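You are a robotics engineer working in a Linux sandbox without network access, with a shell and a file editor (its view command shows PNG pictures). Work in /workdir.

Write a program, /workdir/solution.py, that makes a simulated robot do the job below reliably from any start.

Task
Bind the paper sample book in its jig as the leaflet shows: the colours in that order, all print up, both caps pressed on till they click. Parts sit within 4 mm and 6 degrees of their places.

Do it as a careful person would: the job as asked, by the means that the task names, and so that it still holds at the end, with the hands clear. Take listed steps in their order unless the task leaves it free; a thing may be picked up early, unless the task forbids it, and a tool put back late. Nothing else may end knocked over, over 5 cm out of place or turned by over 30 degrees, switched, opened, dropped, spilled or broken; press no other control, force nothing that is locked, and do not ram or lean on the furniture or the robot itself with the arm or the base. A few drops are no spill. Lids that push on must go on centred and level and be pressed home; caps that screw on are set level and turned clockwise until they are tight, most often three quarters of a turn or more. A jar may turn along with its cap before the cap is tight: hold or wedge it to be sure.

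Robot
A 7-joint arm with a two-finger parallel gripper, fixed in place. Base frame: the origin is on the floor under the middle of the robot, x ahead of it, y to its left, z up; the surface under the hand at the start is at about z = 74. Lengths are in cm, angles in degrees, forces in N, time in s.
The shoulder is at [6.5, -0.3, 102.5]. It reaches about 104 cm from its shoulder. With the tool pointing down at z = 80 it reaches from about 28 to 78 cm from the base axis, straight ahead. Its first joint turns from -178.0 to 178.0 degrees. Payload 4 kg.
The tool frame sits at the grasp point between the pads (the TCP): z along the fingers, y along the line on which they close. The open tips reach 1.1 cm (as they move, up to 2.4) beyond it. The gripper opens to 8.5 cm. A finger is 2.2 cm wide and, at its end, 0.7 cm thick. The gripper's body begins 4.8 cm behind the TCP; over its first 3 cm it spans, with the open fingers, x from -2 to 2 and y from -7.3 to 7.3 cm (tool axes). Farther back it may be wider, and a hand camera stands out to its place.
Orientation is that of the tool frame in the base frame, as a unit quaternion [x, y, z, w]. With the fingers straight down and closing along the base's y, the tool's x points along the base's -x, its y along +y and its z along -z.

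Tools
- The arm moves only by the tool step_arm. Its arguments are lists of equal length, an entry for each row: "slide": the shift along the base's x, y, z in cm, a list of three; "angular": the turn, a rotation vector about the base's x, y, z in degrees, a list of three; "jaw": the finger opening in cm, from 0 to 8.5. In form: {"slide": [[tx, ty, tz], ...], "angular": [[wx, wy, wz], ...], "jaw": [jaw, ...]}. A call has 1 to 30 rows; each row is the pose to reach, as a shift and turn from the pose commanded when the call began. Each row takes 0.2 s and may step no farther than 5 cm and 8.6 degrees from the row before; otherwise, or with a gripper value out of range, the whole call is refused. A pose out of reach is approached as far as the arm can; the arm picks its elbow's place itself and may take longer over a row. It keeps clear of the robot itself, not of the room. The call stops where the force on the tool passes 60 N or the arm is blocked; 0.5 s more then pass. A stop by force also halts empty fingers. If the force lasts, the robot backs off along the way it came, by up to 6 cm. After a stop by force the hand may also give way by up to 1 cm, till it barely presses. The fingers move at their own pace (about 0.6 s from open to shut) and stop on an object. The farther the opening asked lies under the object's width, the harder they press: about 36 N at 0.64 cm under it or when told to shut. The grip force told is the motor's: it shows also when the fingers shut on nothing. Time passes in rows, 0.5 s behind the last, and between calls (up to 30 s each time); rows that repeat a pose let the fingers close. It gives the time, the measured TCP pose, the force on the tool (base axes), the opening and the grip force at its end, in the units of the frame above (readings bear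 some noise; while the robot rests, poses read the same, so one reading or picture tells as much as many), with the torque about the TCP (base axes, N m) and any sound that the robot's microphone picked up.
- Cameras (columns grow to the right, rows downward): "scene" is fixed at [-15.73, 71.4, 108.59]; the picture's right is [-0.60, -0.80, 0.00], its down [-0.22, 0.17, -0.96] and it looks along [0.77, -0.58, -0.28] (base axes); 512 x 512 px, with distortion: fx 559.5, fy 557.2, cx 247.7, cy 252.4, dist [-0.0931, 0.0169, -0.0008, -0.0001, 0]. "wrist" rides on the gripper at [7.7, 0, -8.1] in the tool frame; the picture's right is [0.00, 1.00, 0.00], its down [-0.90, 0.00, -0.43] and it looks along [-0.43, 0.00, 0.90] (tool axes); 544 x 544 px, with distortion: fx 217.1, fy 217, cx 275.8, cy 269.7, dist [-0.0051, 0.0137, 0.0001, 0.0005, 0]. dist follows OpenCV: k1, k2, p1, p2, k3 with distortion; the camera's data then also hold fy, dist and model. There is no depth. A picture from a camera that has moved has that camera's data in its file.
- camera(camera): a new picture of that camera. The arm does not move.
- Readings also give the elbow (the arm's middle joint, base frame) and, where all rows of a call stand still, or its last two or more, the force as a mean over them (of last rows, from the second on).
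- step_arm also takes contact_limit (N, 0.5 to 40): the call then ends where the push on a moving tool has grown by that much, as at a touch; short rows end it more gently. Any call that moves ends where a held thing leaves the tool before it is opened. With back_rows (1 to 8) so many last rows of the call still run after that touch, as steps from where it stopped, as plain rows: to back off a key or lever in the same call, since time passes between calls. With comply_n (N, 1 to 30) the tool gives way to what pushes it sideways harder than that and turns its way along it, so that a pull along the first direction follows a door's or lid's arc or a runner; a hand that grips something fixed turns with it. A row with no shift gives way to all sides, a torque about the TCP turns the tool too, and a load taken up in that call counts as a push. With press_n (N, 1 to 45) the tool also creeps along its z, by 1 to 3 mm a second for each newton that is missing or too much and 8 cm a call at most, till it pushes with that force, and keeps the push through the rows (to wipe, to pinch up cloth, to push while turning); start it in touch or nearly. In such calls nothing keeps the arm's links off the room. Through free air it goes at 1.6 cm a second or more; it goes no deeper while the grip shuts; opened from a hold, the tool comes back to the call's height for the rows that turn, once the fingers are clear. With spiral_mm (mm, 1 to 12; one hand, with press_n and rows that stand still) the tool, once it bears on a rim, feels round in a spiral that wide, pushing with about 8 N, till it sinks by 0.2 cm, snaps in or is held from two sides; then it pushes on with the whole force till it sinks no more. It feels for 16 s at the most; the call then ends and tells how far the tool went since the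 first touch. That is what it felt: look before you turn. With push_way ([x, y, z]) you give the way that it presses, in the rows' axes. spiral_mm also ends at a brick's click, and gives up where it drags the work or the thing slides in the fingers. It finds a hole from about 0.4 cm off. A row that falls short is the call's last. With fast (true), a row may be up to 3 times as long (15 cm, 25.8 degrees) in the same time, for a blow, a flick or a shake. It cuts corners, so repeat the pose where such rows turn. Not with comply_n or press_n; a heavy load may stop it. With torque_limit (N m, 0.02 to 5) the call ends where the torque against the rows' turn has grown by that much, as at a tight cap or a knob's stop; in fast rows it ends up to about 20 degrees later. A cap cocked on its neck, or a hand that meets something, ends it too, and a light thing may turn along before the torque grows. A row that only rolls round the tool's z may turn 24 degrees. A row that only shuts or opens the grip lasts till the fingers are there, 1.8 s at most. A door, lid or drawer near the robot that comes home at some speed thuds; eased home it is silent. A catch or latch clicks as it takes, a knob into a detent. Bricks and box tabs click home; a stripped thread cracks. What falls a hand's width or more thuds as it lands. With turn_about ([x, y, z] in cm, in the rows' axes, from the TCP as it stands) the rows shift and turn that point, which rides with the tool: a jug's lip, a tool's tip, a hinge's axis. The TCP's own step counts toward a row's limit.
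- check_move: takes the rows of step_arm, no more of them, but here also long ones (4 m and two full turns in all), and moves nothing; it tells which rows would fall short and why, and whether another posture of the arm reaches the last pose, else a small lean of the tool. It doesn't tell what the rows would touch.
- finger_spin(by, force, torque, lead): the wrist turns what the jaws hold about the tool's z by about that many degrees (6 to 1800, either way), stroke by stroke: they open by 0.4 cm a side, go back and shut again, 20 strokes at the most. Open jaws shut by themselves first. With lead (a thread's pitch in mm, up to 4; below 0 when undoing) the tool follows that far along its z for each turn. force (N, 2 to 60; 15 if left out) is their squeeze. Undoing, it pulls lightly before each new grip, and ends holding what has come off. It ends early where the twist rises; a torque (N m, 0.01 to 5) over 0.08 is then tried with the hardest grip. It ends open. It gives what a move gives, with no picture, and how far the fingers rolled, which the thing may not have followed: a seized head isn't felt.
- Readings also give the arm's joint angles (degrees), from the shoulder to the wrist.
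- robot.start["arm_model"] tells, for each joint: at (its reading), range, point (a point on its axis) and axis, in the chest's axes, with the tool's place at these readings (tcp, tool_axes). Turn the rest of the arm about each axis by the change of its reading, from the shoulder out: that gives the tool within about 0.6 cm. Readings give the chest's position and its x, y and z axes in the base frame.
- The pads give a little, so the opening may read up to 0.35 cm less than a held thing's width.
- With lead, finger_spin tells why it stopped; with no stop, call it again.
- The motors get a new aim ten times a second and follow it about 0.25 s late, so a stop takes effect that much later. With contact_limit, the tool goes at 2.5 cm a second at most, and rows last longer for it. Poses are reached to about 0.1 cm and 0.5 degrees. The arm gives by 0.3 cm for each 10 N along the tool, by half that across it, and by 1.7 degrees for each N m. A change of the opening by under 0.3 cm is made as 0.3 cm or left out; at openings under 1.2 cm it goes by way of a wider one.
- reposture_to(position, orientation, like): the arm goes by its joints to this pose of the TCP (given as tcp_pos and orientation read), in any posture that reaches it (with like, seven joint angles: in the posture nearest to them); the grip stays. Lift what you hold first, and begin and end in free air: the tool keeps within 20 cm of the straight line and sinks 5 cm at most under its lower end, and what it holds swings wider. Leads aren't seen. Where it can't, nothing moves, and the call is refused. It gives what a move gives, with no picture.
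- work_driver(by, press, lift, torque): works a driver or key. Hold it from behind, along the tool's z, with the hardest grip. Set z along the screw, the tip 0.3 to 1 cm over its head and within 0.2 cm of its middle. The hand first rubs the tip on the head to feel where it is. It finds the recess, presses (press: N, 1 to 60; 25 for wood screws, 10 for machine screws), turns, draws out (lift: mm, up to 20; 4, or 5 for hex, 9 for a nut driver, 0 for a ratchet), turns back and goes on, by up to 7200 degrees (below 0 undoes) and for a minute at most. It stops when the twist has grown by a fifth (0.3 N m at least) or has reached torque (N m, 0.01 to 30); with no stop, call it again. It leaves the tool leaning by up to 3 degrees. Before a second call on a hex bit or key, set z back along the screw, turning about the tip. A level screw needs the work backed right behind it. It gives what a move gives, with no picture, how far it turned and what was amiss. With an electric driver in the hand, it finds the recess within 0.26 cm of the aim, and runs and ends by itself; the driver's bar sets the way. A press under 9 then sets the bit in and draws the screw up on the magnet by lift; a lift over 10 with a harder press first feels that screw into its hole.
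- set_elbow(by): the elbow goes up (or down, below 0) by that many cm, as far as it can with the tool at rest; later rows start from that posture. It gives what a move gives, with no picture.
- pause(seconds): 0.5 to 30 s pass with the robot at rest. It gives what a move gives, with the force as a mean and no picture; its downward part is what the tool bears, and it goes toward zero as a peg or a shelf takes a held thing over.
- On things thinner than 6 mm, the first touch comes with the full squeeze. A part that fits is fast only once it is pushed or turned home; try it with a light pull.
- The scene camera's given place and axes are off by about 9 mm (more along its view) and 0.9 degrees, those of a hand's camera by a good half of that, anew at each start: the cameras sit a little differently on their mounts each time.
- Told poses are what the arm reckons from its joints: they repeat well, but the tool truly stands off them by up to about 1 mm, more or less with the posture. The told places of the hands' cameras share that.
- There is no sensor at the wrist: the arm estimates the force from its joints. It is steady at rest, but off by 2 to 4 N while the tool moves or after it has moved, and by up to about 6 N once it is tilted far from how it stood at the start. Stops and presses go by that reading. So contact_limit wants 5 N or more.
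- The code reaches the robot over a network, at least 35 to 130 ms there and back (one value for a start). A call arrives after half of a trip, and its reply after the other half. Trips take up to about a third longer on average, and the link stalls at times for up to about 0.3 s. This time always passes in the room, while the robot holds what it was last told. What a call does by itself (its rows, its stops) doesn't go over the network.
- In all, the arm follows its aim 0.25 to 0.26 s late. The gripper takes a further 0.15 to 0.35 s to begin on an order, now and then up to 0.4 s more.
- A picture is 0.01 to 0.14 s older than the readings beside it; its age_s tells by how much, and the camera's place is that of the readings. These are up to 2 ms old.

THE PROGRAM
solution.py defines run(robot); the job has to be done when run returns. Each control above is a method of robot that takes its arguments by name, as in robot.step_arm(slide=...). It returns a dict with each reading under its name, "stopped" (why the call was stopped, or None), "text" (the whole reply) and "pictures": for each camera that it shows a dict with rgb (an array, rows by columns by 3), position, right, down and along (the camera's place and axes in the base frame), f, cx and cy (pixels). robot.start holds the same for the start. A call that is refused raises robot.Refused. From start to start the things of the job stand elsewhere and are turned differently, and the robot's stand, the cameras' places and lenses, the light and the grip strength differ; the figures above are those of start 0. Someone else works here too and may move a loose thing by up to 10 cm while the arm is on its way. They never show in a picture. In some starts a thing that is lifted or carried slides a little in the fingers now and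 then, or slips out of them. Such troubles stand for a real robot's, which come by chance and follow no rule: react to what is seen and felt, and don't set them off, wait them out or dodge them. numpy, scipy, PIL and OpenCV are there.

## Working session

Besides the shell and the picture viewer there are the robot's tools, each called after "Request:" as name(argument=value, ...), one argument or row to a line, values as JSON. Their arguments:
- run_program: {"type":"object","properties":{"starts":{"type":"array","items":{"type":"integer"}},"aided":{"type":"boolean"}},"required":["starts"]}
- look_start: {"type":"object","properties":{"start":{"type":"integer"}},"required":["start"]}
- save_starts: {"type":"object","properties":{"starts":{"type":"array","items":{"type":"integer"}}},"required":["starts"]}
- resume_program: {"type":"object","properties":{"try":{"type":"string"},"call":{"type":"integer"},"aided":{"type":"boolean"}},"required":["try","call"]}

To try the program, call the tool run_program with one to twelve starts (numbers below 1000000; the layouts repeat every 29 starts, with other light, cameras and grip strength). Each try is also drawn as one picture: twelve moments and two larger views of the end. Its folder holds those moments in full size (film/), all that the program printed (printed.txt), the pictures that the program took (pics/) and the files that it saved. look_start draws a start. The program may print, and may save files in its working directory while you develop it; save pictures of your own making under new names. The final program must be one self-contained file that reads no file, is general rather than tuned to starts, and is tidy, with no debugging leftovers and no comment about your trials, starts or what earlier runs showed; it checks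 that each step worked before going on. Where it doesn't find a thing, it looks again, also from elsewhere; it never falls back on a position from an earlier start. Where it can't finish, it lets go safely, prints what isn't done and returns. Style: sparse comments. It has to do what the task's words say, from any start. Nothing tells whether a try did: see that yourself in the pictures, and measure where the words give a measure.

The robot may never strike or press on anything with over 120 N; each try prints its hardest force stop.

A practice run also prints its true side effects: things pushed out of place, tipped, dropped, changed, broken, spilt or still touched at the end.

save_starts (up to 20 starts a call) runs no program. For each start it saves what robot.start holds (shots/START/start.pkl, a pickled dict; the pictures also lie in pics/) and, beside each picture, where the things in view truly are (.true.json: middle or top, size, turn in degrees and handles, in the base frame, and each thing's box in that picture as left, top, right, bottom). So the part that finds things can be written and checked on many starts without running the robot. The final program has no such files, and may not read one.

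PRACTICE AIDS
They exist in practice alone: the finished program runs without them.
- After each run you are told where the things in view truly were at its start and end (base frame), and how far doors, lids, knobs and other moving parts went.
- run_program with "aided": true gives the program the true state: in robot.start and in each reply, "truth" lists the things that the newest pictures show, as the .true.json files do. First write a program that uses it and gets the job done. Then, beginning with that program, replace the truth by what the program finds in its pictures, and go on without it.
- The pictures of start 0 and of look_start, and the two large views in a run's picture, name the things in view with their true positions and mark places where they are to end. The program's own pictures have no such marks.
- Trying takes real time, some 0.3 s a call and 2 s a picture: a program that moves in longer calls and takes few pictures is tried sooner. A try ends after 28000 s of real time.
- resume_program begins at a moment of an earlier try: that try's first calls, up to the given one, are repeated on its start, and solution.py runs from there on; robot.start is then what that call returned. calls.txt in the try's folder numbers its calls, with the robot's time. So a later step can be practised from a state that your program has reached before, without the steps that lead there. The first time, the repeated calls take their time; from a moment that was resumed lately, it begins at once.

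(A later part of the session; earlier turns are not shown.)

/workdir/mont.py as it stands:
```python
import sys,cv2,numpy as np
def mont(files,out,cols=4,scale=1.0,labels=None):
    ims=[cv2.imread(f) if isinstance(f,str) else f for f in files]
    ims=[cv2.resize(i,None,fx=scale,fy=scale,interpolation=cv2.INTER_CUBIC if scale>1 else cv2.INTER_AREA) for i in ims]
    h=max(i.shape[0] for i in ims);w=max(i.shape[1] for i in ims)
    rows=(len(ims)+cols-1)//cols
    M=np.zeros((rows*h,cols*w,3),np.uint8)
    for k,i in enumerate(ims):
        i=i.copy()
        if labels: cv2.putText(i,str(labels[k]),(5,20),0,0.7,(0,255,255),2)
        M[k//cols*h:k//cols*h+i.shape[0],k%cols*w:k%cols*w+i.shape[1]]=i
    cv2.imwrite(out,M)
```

```bash
cd /workdir && cat src/c_brass.py src/d_arm.py src/e_calib.py
```

```text
def frame_along(axis):
    side = unit(np.cross(axis, [1.0, 0, 0] if abs(axis[0]) < 0.7 else [0, 1.0, 0]))
    return np.column_stack([side, np.cross(axis, side), axis])


def flanks(base, axis, radius, spots, view):
    """The two outlines of a cylinder's side, at the given distances along its axis."""
    sight = view.p - base
    sight -= axis * (sight @ axis)
    reach = np.linalg.norm(sight) + 1e-9
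    lean = min(radius / reach, 1.0)
    parts = []
    for sign in (-1, 1):
        out = (lean * sight + sign * np.sqrt(1 - lean ** 2) * np.cross(axis, sight)) / reach
        parts.append((base + np.outer(spots, axis) + radius * out, np.tile(axis, (len(spots), 1)),
                      np.tile(out, (len(spots), 1)), np.full(len(spots), float(lean < 0.5))))
    return join(parts)


def rim(centre, R, facing, radius, view):
    """The part of a cylinder's rim that stands against the background; facing is +1 or -1 along z."""
    points, tangent, out, _ = circle(centre, R, radius, 32)
    sight, end = unit(view.p - points), facing * R[:, 2]
    side, face = np.sum(sight * out, 1), sight @ end
    outward = out * np.abs(face)[:, None] + end * np.abs(side)[:, None]
    return points, tangent, outward, 1.0 * (side * face < 0.02)


def silhouette(points, centre, view, count=40):
    """The outline of a small convex body that is given by points on it."""
    ray = centre - view.p
    side = unit(np.cross(view.R[:, 1], ray))
    normals = circle(np.zeros(3), np.column_stack([side, np.cross(unit(ray), side), unit(ray)]), 1.0, 3 * count)[0]
    flat = (points - view.p) * (ray @ ray / ((points - view.p) @ ray))[:, None] - ray
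    ways = normals[::3]
    reach = (flat @ normals.T).max(0) / np.maximum(ways @ normals.T, 1e-6)
    out = normals[reach.argmin(1)]
    return centre + reach.min(1)[:, None] * ways, np.cross(unit(ray), out), out, np.ones(count)


def turned_outline(profile, pose, view):
    return silhouette(np.vstack([circle(spot(pose, z=z), pose[1], radius, 32)[0] for radius, z in profile]), pose[0], view)


def cap_outline(pose, view):
    """A cap's pose has its origin at the middle and z towards the domed end."""
    return turned_outline(((CAP_RADIUS, -0.6), (CAP_RADIUS, 0.38), (0.72, 0.47), (0.5, 0.55), (0.2, 0.6)), pose, view)


def stub_outline(pose, view):
    """The end of a post that stands out of the full book, with the origin just under its tip."""
    points, tangent, outward, _ = turned_outline(((POST_RADIUS, -0.5), (POST_RADIUS, 0.05), (TIP_RADIUS, 0.2)), pose, view)
    return points, tangent, outward, 1.0 * (outward[:, 2] > -0.12)


def by_hue(view, span):
    return view.brass


def by_hue_first(view, span):
    """Brass stands out best by its hue, but its edge lies more truly in the plain picture."""
    return view.brass if span > 1.5 else None


def stands_out(view, p):
    """Whether there is a small brass thing at p."""
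    inner, outer = (np.median(view.sample(view.project(circle(p, view.R, radius)[0]), view.brass)) for radius in (0.45, 1.5))
    return inner > outer + 20


def bore_contrast(view, centre, R):
    inner, outer = (view.sample(view.project(circle(centre, R, radius, 16)[0]))[:, :2].sum(1) for radius in (0.17, 0.57))
    return 1 - np.percentile(inner, 30) / np.percentile(outer, 15)


def find_tip(view, expected, radius):
    """Where a post's flat tip shows as a light disc in a darker ring, or None."""
    steps = np.linspace(-radius, radius, int(radius / 0.02) + 1)
    centres = on_plate((expected, np.eye(3)), steps, steps)
    ring, green = circle(np.zeros(3), np.eye(3), 1.0, 16)[0], np.ascontiguousarray(view.rgb[..., 1])
    inner, outer = (np.log(view.sample(view.project(centres[:, None] + r * ring), green) + 20) for r in (0.13, 0.27))
    contrast = np.minimum(inner - outer, 0.2).mean(1) - inner.std(1)
    best = centres[np.argmax(contrast)]
    x, share = fit([view], lambda x, _: circle(best + [x[0], x[1], 0], np.eye(3), TIP_RADIUS + x[2]),
                   np.zeros(3), (0.05, 0.05, 0.02), (1.5, 1), lambda *_: green)
    print('  disc', best + [x[0], x[1], 0] - expected, round(x[2], 3), round(contrast.max(), 2), round(share, 2))
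    return best + [x[0], x[1], 0] if contrast.max() > 0.04 and share > 0.6 else None


def shaft_outline(pose, view):
    return flanks(pose[0], pose[1][:, 2], POST_RADIUS, np.linspace(2, POST_LENGTH - 0.5, 20), view)


def post_outline(pose, view, sunk=False):
    """A post's pose has its origin under the head and z along the shaft."""
    p, R = pose
    axis = R[:, 2]
    shoulder = p + HEAD_HEIGHT * axis
    head = circle(shoulder, R, HEAD_RADIUS, 32) if sunk else rim(shoulder, R, 1, HEAD_RADIUS, view)
    toward = unit(np.cross(axis, np.cross(view.p - p, axis)))
    behind_shaft = (head[2] @ toward < 0) & (np.abs((head[0] - p) @ np.cross(axis, toward)) < POST_RADIUS + 0.15)
    parts = [head[:3] + (head[3] * ~behind_shaft,)]
    if not sunk:
        parts.append(rim(p, R, -1, HEAD_RADIUS, view))
    spots = np.linspace(HEAD_HEIGHT + 0.3, POST_LENGTH - 0.5, 24)
    shaft = flanks(p, axis, POST_RADIUS, spots, view)
    ray = shaft[0] - view.p
    beyond = view.p + ray * ((shoulder - view.p) @ axis / (ray @ axis + 1e-9))[:, None]
    shaft[3] *= np.linalg.norm(beyond - shoulder, axis=1) > HEAD_RADIUS + 0.1
    return join(parts + [shaft])


def brass_spots(views, centre, radius, heights):
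    """Places where all views that see them show a small brass thing, with scores, the best first."""
    scale, spots = 5, []
    disc = cv2.getStructuringElement(cv2.MORPH_ELLIPSE, (17, 17))
    for z in heights:
        total, least, count = 0, np.inf, 0
        for view in views:
            places, brass, seen = view.chart(level(at_height(centre, z)), radius, scale, view.brass)
            brass = cv2.GaussianBlur(brass, (0, 0), 0.8)
            blob = cv2.GaussianBlur(cv2.morphologyEx(brass, cv2.MORPH_TOPHAT, disc), (0, 0), 2.2)
            seen &= np.linalg.norm((places - view.p)[..., :2], axis=-1) < 1.2 * (view.p[2] - z)
            seen = cv2.erode(seen.astype(np.uint8), np.ones((5, 5))) > 0
            total, count = total + blob * seen, count + seen
            least = np.minimum(least, np.where(seen, blob, np.inf))
        score = np.where(count > 0, 0.7 * least + 0.3 * total / np.maximum(count, 1), 0).astype(np.float32)
        for ij in map(tuple, np.argwhere((score == cv2.dilate(score, disc)) & (score > 18))):
            spots.append((score[ij], places[ij]))
    kept = []
    for score, place in sorted(spots, key=lambda spot: -spot[0]):
        if all(gap(place, other) > 1.5 for _, other in kept):
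            kept.append((score, place))
    return kept


def shaft_from(views, head):
    """The level way from a lying post's head along which its shaft shows best."""
    ways = np.array([heading(yaw) for yaw in range(0, 360, 3)])
    lines = head + np.linspace(1.5, 6, 10)[:, None] * (ways - 0.07 * UP)[:, None]
    return ways[np.argmax(sum(np.percentile(view.sample(view.project(lines), view.brass), 30, axis=1) for view in views))]


def has_shaft(views, pose):
    """Whether a thin brass rod runs along the pose's z."""
    axis = pose[1][:, 2]
    line = pose[0] + np.outer(np.linspace(2.5, 6.5, 9), axis)
    ridges = []
    for view in views:
        side = np.cross(axis, view.p - pose[0])
        if np.linalg.norm(side) < 4 or not view.clear(view.project(line)).all():
            continue
        band = view.sample(view.project(line[:, None] + np.outer(np.linspace(-1.2, 1.2, 25), unit(side))), view.brass)
        ridges.append(np.median(band[:, 7:18].max(1) - np.maximum(band[:, :3].mean(1), band[:, -3:].mean(1))))
    return bool(ridges) and np.median(ridges) > 15


WRIST, REACH = 30.95, 72.3


class Kinematics:
    def __init__(self, start):
        model = start['arm_model']
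        self.at = np.array(model['at'], float)
        self.low, self.high = np.array(model['range'], float).T
        self.point = np.array(model['point'], float) + start['chest position']
        self.axis = unit(np.array(model['axis'], float))
        self.tcp = np.array(model['tcp'], float) + start['chest position']
        self.axes = Rotation.from_matrix(np.array(model['tool_axes'], float).T).as_matrix()
        self.shoulder = at_height(self.point[0], self.point[1][2])

    def forward(self, q):
        R, t, points, axes = np.eye(3), np.zeros(3), [], []
        for axis, point, angle in zip(self.axis, self.point, q - self.at):
            points.append(R @ point + t)
            axes.append(R @ axis)
            step = turn(axis * angle)
            t, R = t + R @ (point - step @ point), R @ step
        return R @ self.tcp + t, R @ self.axes, np.array(points), np.array(axes)

    def solve(self, p, R, q):
        free = [0, 1, 3, 4, 5, 6]
        for _ in range(40):
            tcp, tool, points, axes = self.forward(q)
            error = np.r_[p - tcp, 30 * cv2.Rodrigues(R @ tool.T)[0].ravel()]
            if np.abs(error).max() < 0.01:
                return wrap(q)
            J = np.c_[np.cross(axes, tcp - points), 30 * axes].T[:, free]
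            step = np.degrees(np.linalg.solve(J.T @ J + 0.5 * np.eye(6), J.T @ error))
            q[free] += step * min(1, 25 / np.abs(step).max())
        return None

    def posture(self, p, R):
        """An elbow-up posture for the pose, clear of the joints' ends, or None."""
        azimuth = yaw_of(p - WRIST * R[:, 2] - self.shoulder)
        roll = np.degrees(np.arctan2(-R[0, 1], R[1, 1])) - azimuth + 180
        for swing in (0, 20, -20, 40, -40, 60, -60, 80, -80):
            q = self.solve(p, R, np.array([azimuth + swing / 2, 35, swing, 75, 0, 70, roll], float))
            if q is None and swing == 0:
                return None
            if q is not None and q[3] > 13 and np.all((q > self.low + 12) & (q < self.high - 12)):
                return q
        return None


class Arm:
    """Keeps track of the commanded pose (p, R), which the rows of a call start from."""

    def __init__(self, robot):
        self.robot, self.reading = robot, robot.start
        self.kinematics = Kinematics(robot.start)
        self.p, self.R = self.pose
        self.jaw = 8.5
        self.lens = np.zeros(9)
        self.clicked = False

    @property
    def pose(self):
        return np.array(self.reading['tcp_pos'], float), Rotation.from_quat(self.reading['orientation']).as_matrix()

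    @property
    def opening(self):
        return self.reading['gripper_width']

    def wrist(self, p, R):
        return p - WRIST * R[:, 2] - self.kinematics.shoulder

    def azimuth(self, p):
        return yaw_of(p - self.kinematics.shoulder)

    def reaches(self, p, R, spare=0.0):
        return np.linalg.norm(self.wrist(p, R)) < REACH + 0.5 - spare and self.kinematics.posture(p, R) is not None

    def drawn_in(self, p, R):
        """p, shifted level towards the base as far as the arm's reach demands."""
        wrist = self.wrist(p, R)
        most = np.sqrt(max(REACH ** 2 - wrist[2] ** 2, 1))
        return p - at_height(wrist, 0) * max(0, 1 - most / np.hypot(*wrist[:2]))

    def follow(self, poses, jaw=None, **options):
        """Runs through the poses, a row each. Returns False where a touch that was asked for ends it."""
        self.jaw = self.jaw if jaw is None else jaw
        size = 30 if np.allclose(poses[0][1], poses[-1][1], atol=0.2) and len(poses) <= 30 else 24
        for first in range(0, len(poses), size):
            rows = poses[first:first + size]
            self.reading = self.robot.step_arm(slide=[(p - self.p).tolist() for p, _ in rows],
                                               angular=[turn_of(R @ self.R.T).tolist() for _, R in rows],
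                                               jaw=[float(self.jaw)] * len(rows), **options)
            text, stopped = self.reading['text'], self.reading['stopped']
            self.clicked |= any(line.startswith('heard') and ('snap' in line or 'click' in line) for line in text.splitlines())
            self.p, self.R = self.pose if stopped or 'out of reach' in text else rows[-1]
            if stopped and 'left the tool' in stopped:
                raise Trouble('it slipped out of the fingers')
            if stopped and options:
                return False
            if stopped:
                raise Trouble(f'the arm was stopped ({stopped})')
            if np.linalg.norm(self.p - rows[-1][0]) > 1 or np.linalg.norm(turn_of(self.R @ rows[-1][1].T)) > 4:
                raise OutOfReach('the arm does not reach there')
        return True

    def move(self, p=None, R=None, jaw=None, pace=3.0, hold=1, **options):
        """Moves in a straight line, by pace cm a row."""
        shift = np.zeros(3) if p is None else p - self.p
        swing = np.zeros(3) if R is None else turn_of(R @ self.R.T)
        count = max(1, int(np.ceil(max(np.linalg.norm(shift) / pace, np.linalg.norm(swing) / 7))))
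        shares = np.r_[np.arange(1, count + 1) / count, np.ones(hold)]
        return self.follow([(self.p + s * shift, turn(s * swing) @ self.R) for s in shares], jaw, **options)

    def settle(self, p, R, point):
        """Goes to the pose and takes out what remains of the error at a point of the tool frame."""
        self.move(p, R, pace=1.0)
        for _ in range(3):
            error = spot((p, R), *point) - spot(self.pose, *point)
            if np.hypot(*error[:2]) < 0.03:
                break
            self.move(self.p + 0.8 * at_height(error, 0))

    def touch(self, z, pace=0.25, force=6):
        """Goes down until z. Tells whether it met something on the way."""
        return not self.move(at_height(self.p, z), pace=pace, contact_limit=force)

    def press(self, force):
        """Pushes down on what the tool touches. The way slants inward, as the loaded arm gives outward."""
        self.move(self.p - 3.5 * UP - 0.6 * heading(self.azimuth(self.p)), pace=0.15, contact_limit=force)

    def grip(self, jaw):
        self.move(jaw=jaw, hold=3)

    def rise(self, z, pace=3.0):
        """Goes straight up to z, or as straight as the reach allows."""
        if z > self.p[2] + 0.05:
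            heights = np.linspace(self.p[2], z, int((z - self.p[2]) / pace) + 2)[1:]
            self.follow([(self.drawn_in(at_height(self.p, h), self.R), self.R) for h in np.r_[heights, z]])

    def unwind(self):
        """Goes by the joints to a plain posture high over the bench, out of any that is twisted."""
        with suppress(OutOfReach):
            self.rise(self.p[2] + 7)
        azimuth = float(np.clip(self.azimuth(self.p), -30, 75))
        p = at_height(self.kinematics.shoulder + 48 * heading(azimuth), BENCH_Z + 34)
        try:
            self.reading = self.robot.reposture_to(position=p.tolist(), like=[azimuth, 20, 0, 80, 0, 80, 0],
                                                   orientation=Rotation.from_matrix(tool_axes(azimuth)).as_quat().tolist())
        except self.robot.Refused as refusal:
            raise Trouble(f'the arm cannot unwind ({refusal})') from refusal
        self.p, self.R = self.pose

    def withdraw(self, z):
        try:
            self.rise(z)
        except OutOfReach:
            self.unwind()

    def arc(self, p, R):
        """The rows of a way round the base on which the last joint stays off its ends."""
        ends = []
        for at, axes in ((self.p, self.R), (p, R)):
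            wrist, yaw = self.wrist(at, axes), tool_yaw(axes)
            ends.append([np.hypot(*wrist[:2]), yaw_of(wrist), at[2], wrap(yaw - yaw_of(wrist)), turn([0, 0, -yaw]) @ axes])
        (*start, lean), (*end, last_lean) = ends
        start[3] += 360 * round((self.reading['joint angles'][6] - start[3]) / 360)
        end[3] = min((r for r in end[3] + np.array([-360, 0, 360]) if abs(r) < 190), key=lambda r: abs(r - start[3]))
        tip = turn_of(last_lean @ lean.T)

        def pose_at(share):
            radius, azimuth, z, roll = np.add(start, share * np.subtract(end, start))
            axes = turn([0, 0, azimuth + roll]) @ turn(share * tip) @ lean
            at = at_height(self.kinematics.shoulder + radius * heading(azimuth) + WRIST * axes[:, 2], z)
            return self.drawn_in(at, axes), axes

        for count in range(1, 200):
            poses = [pose_at(share) for share in np.linspace(0, 1, count + 1)]
            if all(np.linalg.norm(b[0] - a[0]) < 3.5 and np.linalg.norm(turn_of(b[1] @ a[1].T)) < 7
                   for a, b in zip(poses, poses[1:])):
                return poses[1:] + poses[-1:]

    def travel(self, p, R, safe_z, jaw=None):
        """Goes to the pose with the TCP at safe_z or higher on the way across."""
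        self.withdraw(safe_z)
        if abs(self.reading['joint angles'][4]) > 135 or self.reading['joint angles'][5] < -20:
            with suppress(Trouble):
                self.unwind()
        over = at_height(p, max(p[2], safe_z))
        try:
            self.follow(self.arc(over, R), jaw)
        except OutOfReach:
            self.unwind()
            self.follow(self.arc(over, R), jaw)
        if p[2] < safe_z - 0.05:
            self.move(self.drawn_in(p, R))

    def look(self):
        picture = self.robot.camera(camera='wrist')['pictures']['wrist']
        return View(picture, self.lens, self.pose, self.opening)


def hole_marks(view, plate, pose):
    """Pixels of the middles of the plate's holes, each fitted on its own, by the hole's number."""
    marks = {}
    for number, hole in enumerate(HOLES):
        x, share = fit([view], lambda x, _: circle(spot(pose, *(hole + [x[0], x[1], 0])), pose[1], plate.hole + x[2]),
                       np.zeros(3), (0.2, 0.2, 0.05), (2, 1.5, 1))
        if share > 0.8:
            marks[number] = view.project(spot(pose, *(hole + [x[0], x[1], 0])))
    return marks


def agreed(poses):
    """The poses that agree with the best supported one."""
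    groups = [[b for b in poses if gap(a[0], b[0]) < 2.5 and angle_between(a[1][:, 0], b[1][:, 0]) < 10] for a in poses]
    return max(groups, key=len, default=[])


def calibrate(views, sightings):
    """Finds the camera's corrections from the leaves' holes. Returns them and the rails' height."""
    points, heights, seen = [], [], []
    for name in LEAVES:
        poses = agreed([found[name] for found in sightings if name in found])
        marks = [(index, hole_marks(view, plate_of(name), found[name])) for index, (view, found) in enumerate(zip(views, sightings))
                 if any(found.get(name) is pose for pose in poses) and np.linalg.norm(found[name][0] - view.p) < 45]
        for number, hole in enumerate(HOLES):
            pixels = [(index, len(points), *found[number]) for index, found in marks if number in found]
            if len(pixels) > 2:
                points.append(np.median([spot(pose, *hole) for pose in poses], 0))
                heights.append(plate_of(name).height)
                seen += pixels
    print('calibrating on', len(seen))
    if len(seen) < 12:
        raise Trouble('too few holes show to calibrate the camera')
    points, seen = np.array(points), np.array(seen)
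    rows = [seen[seen[:, 0] == index] for index in range(len(views))]

    def misfit(x):
        places, errors = points + x[9:].reshape(-1, 3), [x[:9] * np.repeat([0.3, 0.3, 0.5], 3), 0.05 * x[9:]]
        for view, row in zip(views, rows):
            view.correct(x[:9])
            errors.append((view.project(places[row[:, 1].astype(int)]) - row[:, 2:]).ravel())
        return np.concatenate(errors)

    x = least_squares(misfit, np.zeros(9 + points.size), loss='soft_l1', f_scale=0.3, max_nfev=40).x
    misfit(x)
    return x[:9], np.median(points[:, 2] + x[11::3] - heights)
```

```bash
cd /workdir && cat exp/full.py exp/inj2.py mk.sh mi.sh lf.sh su.sh; cat rs.py; cat sm.py tr.py jb.py; ls runs | tail -20
```

```text
def state_of(job):
    b = job.bench
    return dict(lens=job.arm.lens, floor=b.floor, tray=b.tray, jig=b.jig, slots=b.slots, holders=b.holders,
                parts=[(p.pose, p.sure, p.fitted) for p in b.posts + b.leaves + b.caps], tints=[l.tint for l in b.leaves], contrasts=[l.contrast for l in b.leaves], last=job.last_held and job.last_held.name, hints=[p.hint for p in b.parts], p=job.arm.p, R=job.arm.R, jaw=job.arm.jaw)

def restore(job, S):
    b = job.bench
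    job.arm.lens = S['lens']; b.floor, b.tray, b.jig, b.slots, b.holders = (S[k] for k in ('floor', 'tray', 'jig', 'slots', 'holders'))
    job.arm.p, job.arm.R, job.arm.jaw = S['p'], S['R'], S['jaw']
    for part, (pose, sure, fitted) in zip(b.posts + b.leaves + b.caps, S['parts']):
        part.pose, part.sure, part.fitted = pose, sure, fitted
    for l, t in zip(b.leaves, S.get('tints', [np.zeros(3)] * 10)): l.tint = t
    for l, t in zip(b.leaves, S.get('contrasts', [0.2] * 9 + [0.5])): l.contrast = t
    for p, t in zip(b.parts, S.get('hints', [None] * 14)): p.hint = t
    job.last_held = {p.name: p for p in b.parts}.get(S.get('last'))
    def once(): del b.locate_jig
    b.survey, b.locate_jig = lambda: None, once

RESUME = None
EXPERIMENT = None
INJECT, MOST = {}, 1
#INSERT

def run(robot):
    robot = Spy(robot)
    job = Binder(robot)
    states = {}
    robot.job, robot.inject, robot.most = job, INJECT, MOST
    see_to = job.see_to
    def spy(part, *a):
        states[robot.calls] = (robot.calls, _pickle.loads(_pickle.dumps(state_of(job))))
        states.setdefault(part.name, states[robot.calls])
        print('=== begin', part.name, robot.calls)
        return see_to(part, *a)
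    job.see_to = spy
    if RESUME: restore(job, _pickle.loads(RESUME))
    try:
        if EXPERIMENT: EXPERIMENT(job)
        else: job.bind()
        say('finished')
    except Trouble as t:
        say('FAILED', t)
    finally:
        _pickle.dump(dict(state_of(job), states=states), open('state.pkl', 'wb'))
        print('lens', job.arm.lens, 'floor', job.bench.floor)
INJECT, MOST = {'Post': 0.25, 'Leaf': 0.3, 'Cap': 0.35}, 1
#!/bin/bash
# usage: mk.sh experiment.py   -> solution.py = sources + hook + experiment
cd /workdir; cat src/[a-y]_*.py dev_hook.py "$1" > solution.py; python3 -m py_compile solution.py
#!/bin/bash
# mi.sh exp/inj.py : full run with an insert
cd /workdir; python3 -c "
import sys
open('exp/_r.py','w').write(open('exp/full.py').read().replace('#INSERT',open('$1').read()))"; ./mk.sh exp/_r.py
#!/bin/bash
# lf.sh run 'from' nlines : log without plain moves
awk -v p="$2" 'f||index($0,p){f=1;print}' runs/$1/log.txt | awk '/^\[[0-9]+\] snap/{s=$3; next} /^\[[0-9]+\] step  /&&!/reach|heard|stopp/{next} /^  disc|^jig /{next} {if(s!=""){printf "s%s ", s; s=""}; print}' | head -${3:-60} | sed -E "s/ M \[[^]]*\]//; s/step //; s/stopped in row ([0-9]+): the force on the tool ch[^[]*/STOP \1 /; s/'contact_limit'/cl/; s/np.float[0-9]*//g" | cut -c1-${4:-190}
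#!/bin/bash
# su.sh 016 : one summary per run
for d in /workdir/runs/$1_*; do echo "## $(basename $d) calls $(wc -l < $d/calls.txt)"; grep -hE '^(first|second|grey|purple|blue|green|yellow|orange|red|pink|white|black)[a-z ]*: |^FAILED|^finished|Error' $d/printed.txt | cut -c1-150; done
# rs.py run 'part name' [experiment.py]: builds solution.py that resumes there
import sys,pickle,subprocess
S=pickle.load(open(f'runs/{sys.argv[1]}/state.pkl','rb'))
call,state=S['states'][int(sys.argv[2]) if sys.argv[2].isdigit() else sys.argv[2]]
ins=f'RESUME = {pickle.dumps(state)!r}\n'+(open(sys.argv[3]).read() if len(sys.argv)>3 else '')
open('exp/_r.py','w').write(open('exp/full.py').read().replace('#INSERT',ins))
subprocess.run(['./mk.sh','exp/_r.py']); print('resume at call',call)
import sys,pickle,cv2,numpy as np
from mont import mont
# usage: sm.py run out cols scale x0,y0,x1,y1 n1 n2 ...
run,out,cols,scale,box=sys.argv[1:6]; ns=[int(n) for n in sys.argv[6:]]
x0,y0,x1,y1=map(int,box.split(','))
ims=[]
for n in ns:
    p=pickle.load(open(f'runs/{run}/snap_{n:03d}.pkl','rb'))['pictures']
    ims.append(np.ascontiguousarray(list(p.values())[0]['rgb'][y0:y1,x0:x1,::-1]))
mont(ims,out,int(cols),float(scale),ns)
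# tr.py run pattern n... : true poses at snaps
import pickle,sys
run,pat=sys.argv[1:3]
for n in sys.argv[3:]:
    T=pickle.load(open(f'runs/{run}/snap_{int(n):03d}.pkl','rb'))['truth'] or []
    print(n,[(t['centre'],t.get('yaw'),t.get('size')) for t in T if pat in t['name']])
exec(open('mock.py').read().split("if __name__")[0]); exec(open('exp/full.py').read().split('RESUME = None')[0])
import sys
def job_at(run,name):
    job=Binder(Mock(int(run.split('start')[1])%29)); S=pickle.load(open(f'runs/{run}/state.pkl','rb'))['states'][name][1]; restore(job,S)
    return job,[p for p in job.bench.parts if p.name==name][0]
def desc(c): return c and (c[0][0],round(tool_yaw(c[0][1])),round(np.degrees(np.arcsin(c[0][1][2,0]))),c[1])
024_start20
024_start21
024_start22
025_start21
026_start19
026_start20
026_start22
026_start23
026_start26
026_start32
026_start39
026_start50
027_start50
028_start50
029_start23
029_start33
029_start36
029_start37
029_start39
029_start43
```

```bash
cd /workdir && cat dev_hook.py; ./su.sh 029; ./lf.sh 029_start33 "=== begin black" 120
```

```text
import pickle as _pickle, time as _time
np.set_printoptions(precision=2, suppress=True, linewidth=220)


_out = open('log.txt', 'w')
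_print = print
def print(*a):
    _print(*a, file=_out, flush=True)
def say(*a):
    print(*a); _print(*a)


class Spy:
    def __init__(s, robot, verbose=True):
        s.r = robot; s.start = robot.start; s.Refused = robot.Refused; s.n = 0; s.calls = 0; s.last = robot.start; s.verbose = verbose; s.tag = ''
        s.job = None; s.inject = {}; s.drops = {}; s.most = 1; s.rng = np.random.default_rng(int(robot.start['pictures']['wrist']['rgb'].sum()) if 'wrist' in robot.start.get('pictures', {}) else 1)
    def __getattr__(s, name):
        f = getattr(s.r, name)
        def call(**kw):
            part = s.job.part if s.job else None
            n = len(kw.get('jaw', []))
            if (name == 'step_arm' and part and len(kw) == 3 and n > 3 and np.ptp(kw['slide'], axis=0).max() > 1.5 and s.drops.get(part.name, 0) < s.most
                    and s.rng.random() < s.inject.get(type(part).__name__, 0) * n / 20):
                s.drops[part.name] = s.drops.get(part.name, 0) + 1
                k = int(s.rng.integers(1, n)); m = min(n, k + 3); jaw = kw['jaw'][0]
                f(slide=kw['slide'][:m], angular=kw['angular'][:m], jaw=[jaw] * k + [part.width + 1.0] * (m - k))
                L = dict(f(slide=[[0, 0, 0]] * 3, angular=[[0, 0, 0]] * 3, jaw=[jaw] * 3)); s.calls += 2
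                L['stopped'] = 'INJECTED: the held thing left the tool'
            else:
                L = f(**kw); s.calls += 1
            if name == 'camera':
                s.n += 1
                R = {'pictures': {k: dict(v) for k, v in L['pictures'].items()}, 'truth': L.get('truth')}
                R['last'] = {k: v for k, v in s.last.items() if k not in ('pictures', 'truth')}
                _pickle.dump(R, open(f'snap_{s.n:03d}.pkl', 'wb'))
                if s.verbose: print(f'[{s.calls}] snap', s.n)
            elif 'tcp_pos' in L:
                s.last = L
                extra = [l for l in L['text'].split('\n') if not l.startswith(('t:', 'tcp', 'orient', 'contact_f', 'moment', 'gripper_w', 'grip_f', 'joint', 'elbow', 'chest', 'joints allow', 'mean force', 'stopped in'))]
                opt = {k: v for k, v in kw.items() if k not in ('slide', 'angular', 'jaw', 'position', 'orientation', 'like')}
                Rm = Rotation.from_quat(L['orientation']).as_matrix()
                if s.verbose: print(f'[{s.calls}]', name[:4], opt or '', L['t'], L['tcp_pos'], 'yaw %.1f tilt %.1f' % (yaw_of(np.cross(UP, Rm[:, 1])), np.degrees(np.arcsin(Rm[2, 0]))), 'F', L['contact_force'], 'M', L['moment'], 'w', L['gripper_width'], L['grip_force'], 'q%d,%d' % tuple(L['joint angles'][4:6]), (L['stopped'] or '')[:90], extra or '')
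            return L
        return call
## 029_start23 calls 1331
blue: it slipped out of the fingers
yellow: it slipped out of the fingers
orange: it slipped out of the fingers
red: it slipped out of the fingers
white: it slipped out of the fingers
black: it slipped out of the fingers
first cap: it slipped out of the fingers
second cap: the second cap is not to be found
second cap: the second cap is not to be found
second cap: the second cap is not to be found
second cap: the second cap is not to be found
second cap: the second cap is not to be found
second cap: the second cap is not to be found
second cap: the second cap is not to be found
second cap: the second cap is not to be found
FAILED the second cap is not to be found
## 029_start33 calls 953
grey: it slipped out of the fingers
grey: the fingers missed the grey
grey: the fingers missed the grey
purple: it slipped out of the fingers
blue: it slipped out of the fingers
yellow: it slipped out of the fingers
orange: it slipped out of the fingers
black: it slipped out of the fingers
finished
## 029_start36 calls 1900
first post: it slipped out of the fingers
purple: it slipped out of the fingers
blue: it slipped out of the fingers
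green: there is no place to lay the green leaf down
yellow: it slipped out of the fingers
pink: it slipped out of the fingers
pink: it slipped out of the fingers
first cap: it slipped out of the fingers
first cap: it slipped out of the fingers
second cap: the second cap is not to be found
second cap: the second cap is not to be found
second cap: the second cap is not to be found
second cap: the second cap is not where it was
second cap: the second cap is not to be found
second cap: the second cap is not to be found
second cap: the jig is not to be found
second cap: the jig is not to be found
FAILED the jig is not to be found
## 029_start37 calls 853
grey: it slipped out of the fingers
green: it slipped out of the fingers
pink: it slipped out of the fingers
first cap: it slipped out of the fingers
finished
## 029_start39 calls 654
grey: it slipped out of the fingers
blue: it slipped out of the fingers
pink: it slipped out of the fingers
finished
## 029_start43 calls 759
purple: it slipped out of the fingers
blue: it slipped out of the fingers
red: it slipped out of the fingers
pink: it slipped out of the fingers
white: it slipped out of the fingers
finished
=== begin black 754
s180 confirm black [50.94 46.13 76.18] [ 0.01  0.02 -0.03] [ 0.24 -0.15  0.17] 0.95
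s181 confirm black [50.91 46.14 76.2 ] [-0.03  0.01  0.02] [-0.33  0.06  0.01] 0.94
[762] {cl: 8} 1107.0 [50.94, 46.12, 77.5] yaw 135.1 tilt 0.2 F [-0.5, -0.2, 0.2] w 7.19 0.2 q30,65  
s182   searched 0.77 0.77
held black [0.02 0.01 1.37] [-0.    0.01  0.04] [0.3  0.3  0.05] 0.77
black: it slipped out of the fingers
s185 hang black [0.75 0.52 0.57] [ 0.02 -0.01 -0.32] [ 0.42 -0.21  0.75]
=== begin black 778
s186 hang black [0.74 0.59 0.6 ] [ 0.    0.01 -0.37] [0.59 0.85 0.5 ]
=== done black
=== begin first cap 779
s189 cap shares [0.85 0.86 0.54 0.41 0.4  0.36 0.43 0.45 0.54 0.41 0.4  0.48 0.43 0.54] [63.62 -2.19 75.6 ] [-0.02 -0.04 -1.  ]
bore [(-0.3253566), 0.15] True [63.64 -2.18 75.82] [0. 0. 1.] 0.8833333333333333
s190 confirm first cap [63.55 -2.21 75.82] [-0.08 -0.03  0.  ] [-0.08  0.1  -0.  ] 0.88
s191 confirm first cap [63.64 -2.18 75.82] [ 0.09  0.03 -0.  ] [-0.49  0.06  0.  ] 0.9
[799] {cl: 8} 1166.3 [63.63, -2.08, 77.81] yaw -2.1 tilt -0.3 F [-1.8, 0.2, 0.6] w 3.2 0.2 q3,51  
s192 stub [ 0.04  0.01 -0.2 ] 0.9
[807] {cl: 6} 1178.2 [65.14, 25.23, 87.13] yaw 23.8 tilt -0.1 F [-1.7, 0.0, 1.2] w 1.58 37.1 q7,74 STOP 9 
felt [0.01 0.02 0.01]
s193 held first cap [ 0.02 -0.09  2.12] [-0.   -0.09 -0.  ] [ 0.   -0.08  0.  ] 0.9
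[811] {cl: 9} 1183.0 [64.97, 25.73, 86.5] yaw 23.8 tilt 0.0 F [-1.2, -0.7, 5.3] w 1.58 36.7 q7,72  
cap on [ 0.05  0.05 -0.03]
s194 confirm first cap [64.87 25.77 84.41] [-0.03  0.    0.  ] [-0.27  0.02  0.  ] 0.94
[818] {cl: 10} 1192.2 [64.97, 25.81, 87.35] yaw 29.9 tilt 0.2 F [-1.2, -0.6, 6.5] w 0.0 26.7 q8,73  
cap top 0.490630936451538 False
[819] {cl: 20} 1195.6 [64.99, 25.83, 87.28] yaw 29.9 tilt 0.5 F [-2.8, -0.3, 1.6] w 0.0 27.1 q8,73 STOP 15 ['heard: snap']
pressed 20 True [64.99 25.83 87.28]
=== done first cap
=== begin second cap 820
s224 cap shares [0.93 0.93 0.55 0.64 0.57 0.57 0.5  0.48 0.56 0.57 0.49 0.54 0.52 0.52] [52.74 15.64 75.81] [-0.04  0.03  1.  ]
bore [(-0.3452928), 0.15] True [52.75 15.63 75.82] [-0.  0.  1.] 0.9125
s225 confirm second cap [52.72 15.64 75.81] [-0.03  0.01 -0.  ] [-0.28  0.14 -0.  ] 0.94
s226 confirm second cap [52.7  15.65 75.82] [-0.02  0.    0.  ] [-0.67 -0.24  0.  ] 0.91
[927] {cl: 8} 1352.7 [52.56, 15.68, 77.7] yaw 18.6 tilt -0.8 F [-1.4, -0.3, 0.3] w 3.17 0.1 q34,47  
s227 stub [ 0.11  0.04 -0.2 ] 0.7666666666666667
[935] {cl: 6} 1363.2 [61.02, 26.24, 86.98] yaw 25.0 tilt -1.3 F [-1.3, -0.1, -0.1] w 1.55 36.8 q30,74 STOP 8 
felt [-0.17 -0.01  0.07]
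s228 held second cap [ 0.12 -0.09  1.97] [-0.02 -0.09 -0.  ] [ 0.   -0.12  0.  ] 0.92
[942] {cl: 9} 1370.9 [61.47, 25.64, 86.29] yaw 24.8 tilt -0.3 F [-0.7, -0.8, 6.2] w 1.55 36.3 q30,72  
cap on [ 0.    0.02 -0.09]
s229 confirm second cap [61.5  25.74 84.41] [-0.02 -0.01  0.  ] [-0.09  0.    0.  ] 0.95
[949] {cl: 10} 1380.5 [61.61, 25.73, 87.36] yaw 30.0 tilt 0.6 F [-1.2, 0.6, 7.1] w 0.0 26.9 q30,72  
cap top 0.5006309364515573 False
[950] {cl: 20} 1383.7 [61.61, 25.73, 87.28] yaw 29.8 tilt 0.4 F [-1.7, 0.8, 3.0] w 0.0 26.3 q30,72 STOP 13 ['heard: snap']
pressed 20 True [61.61 25.73 87.28]
=== done second cap
s230 square [-0.13 -0.01 -0.  ] [-0.01  0.    1.5 ] 0.6054912090301514
finished
lens [ 0.27  0.92  0.43 -0.3  -0.18  0.27  0.3   0.23  0.07] floor 74.00936906354843
```

```bash
cd /workdir && python3 sm.py 029_start33 m.png 3 0.7 0,0,544,544 183 184 185 186 192 230; python3 tr.py 029_start33 black 182 183 184 185 186 192 230; python3 tr.py 029_start33 title 182 183 184 185 186 192 230
```

```text
182 [([51.0, 46.0, 78.0], -45.0, [13.5, 5.6, 0.3])]
183 [([62.2, 34.9, 83.4], 110.0, [13.5, 5.6, 0.3])]
184 [([62.2, 34.9, 83.4], 110.0, [13.5, 5.6, 0.3])]
185 [([62.2, 34.9, 83.4], 110.0, [13.5, 5.6, 0.3])]
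186 [([62.2, 34.9, 83.4], 110.0, [13.5, 5.6, 0.3])]
192 [([62.2, 34.9, 83.4], 110.0, [13.5, 5.6, 0.3])]
230 [([62.2, 35.0, 83.4], 110.0, [13.5, 5.6, 0.3])]
182 [([51.0, 46.0, 78.0], -45.0, [13.5, 5.6, 0.3])]
183 [([62.2, 34.9, 83.4], 110.0, [13.5, 5.6, 0.3])]
184 [([62.2, 34.9, 83.4], 110.0, [13.5, 5.6, 0.3])]
185 [([62.2, 34.9, 83.4], 110.0, [13.5, 5.6, 0.3])]
186 [([62.2, 34.9, 83.4], 110.0, [13.5, 5.6, 0.3])]
192 [([62.2, 34.9, 83.4], 110.0, [13.5, 5.6, 0.3])]
230 [([62.2, 35.0, 83.4], 110.0, [13.5, 5.6, 0.3])]
```

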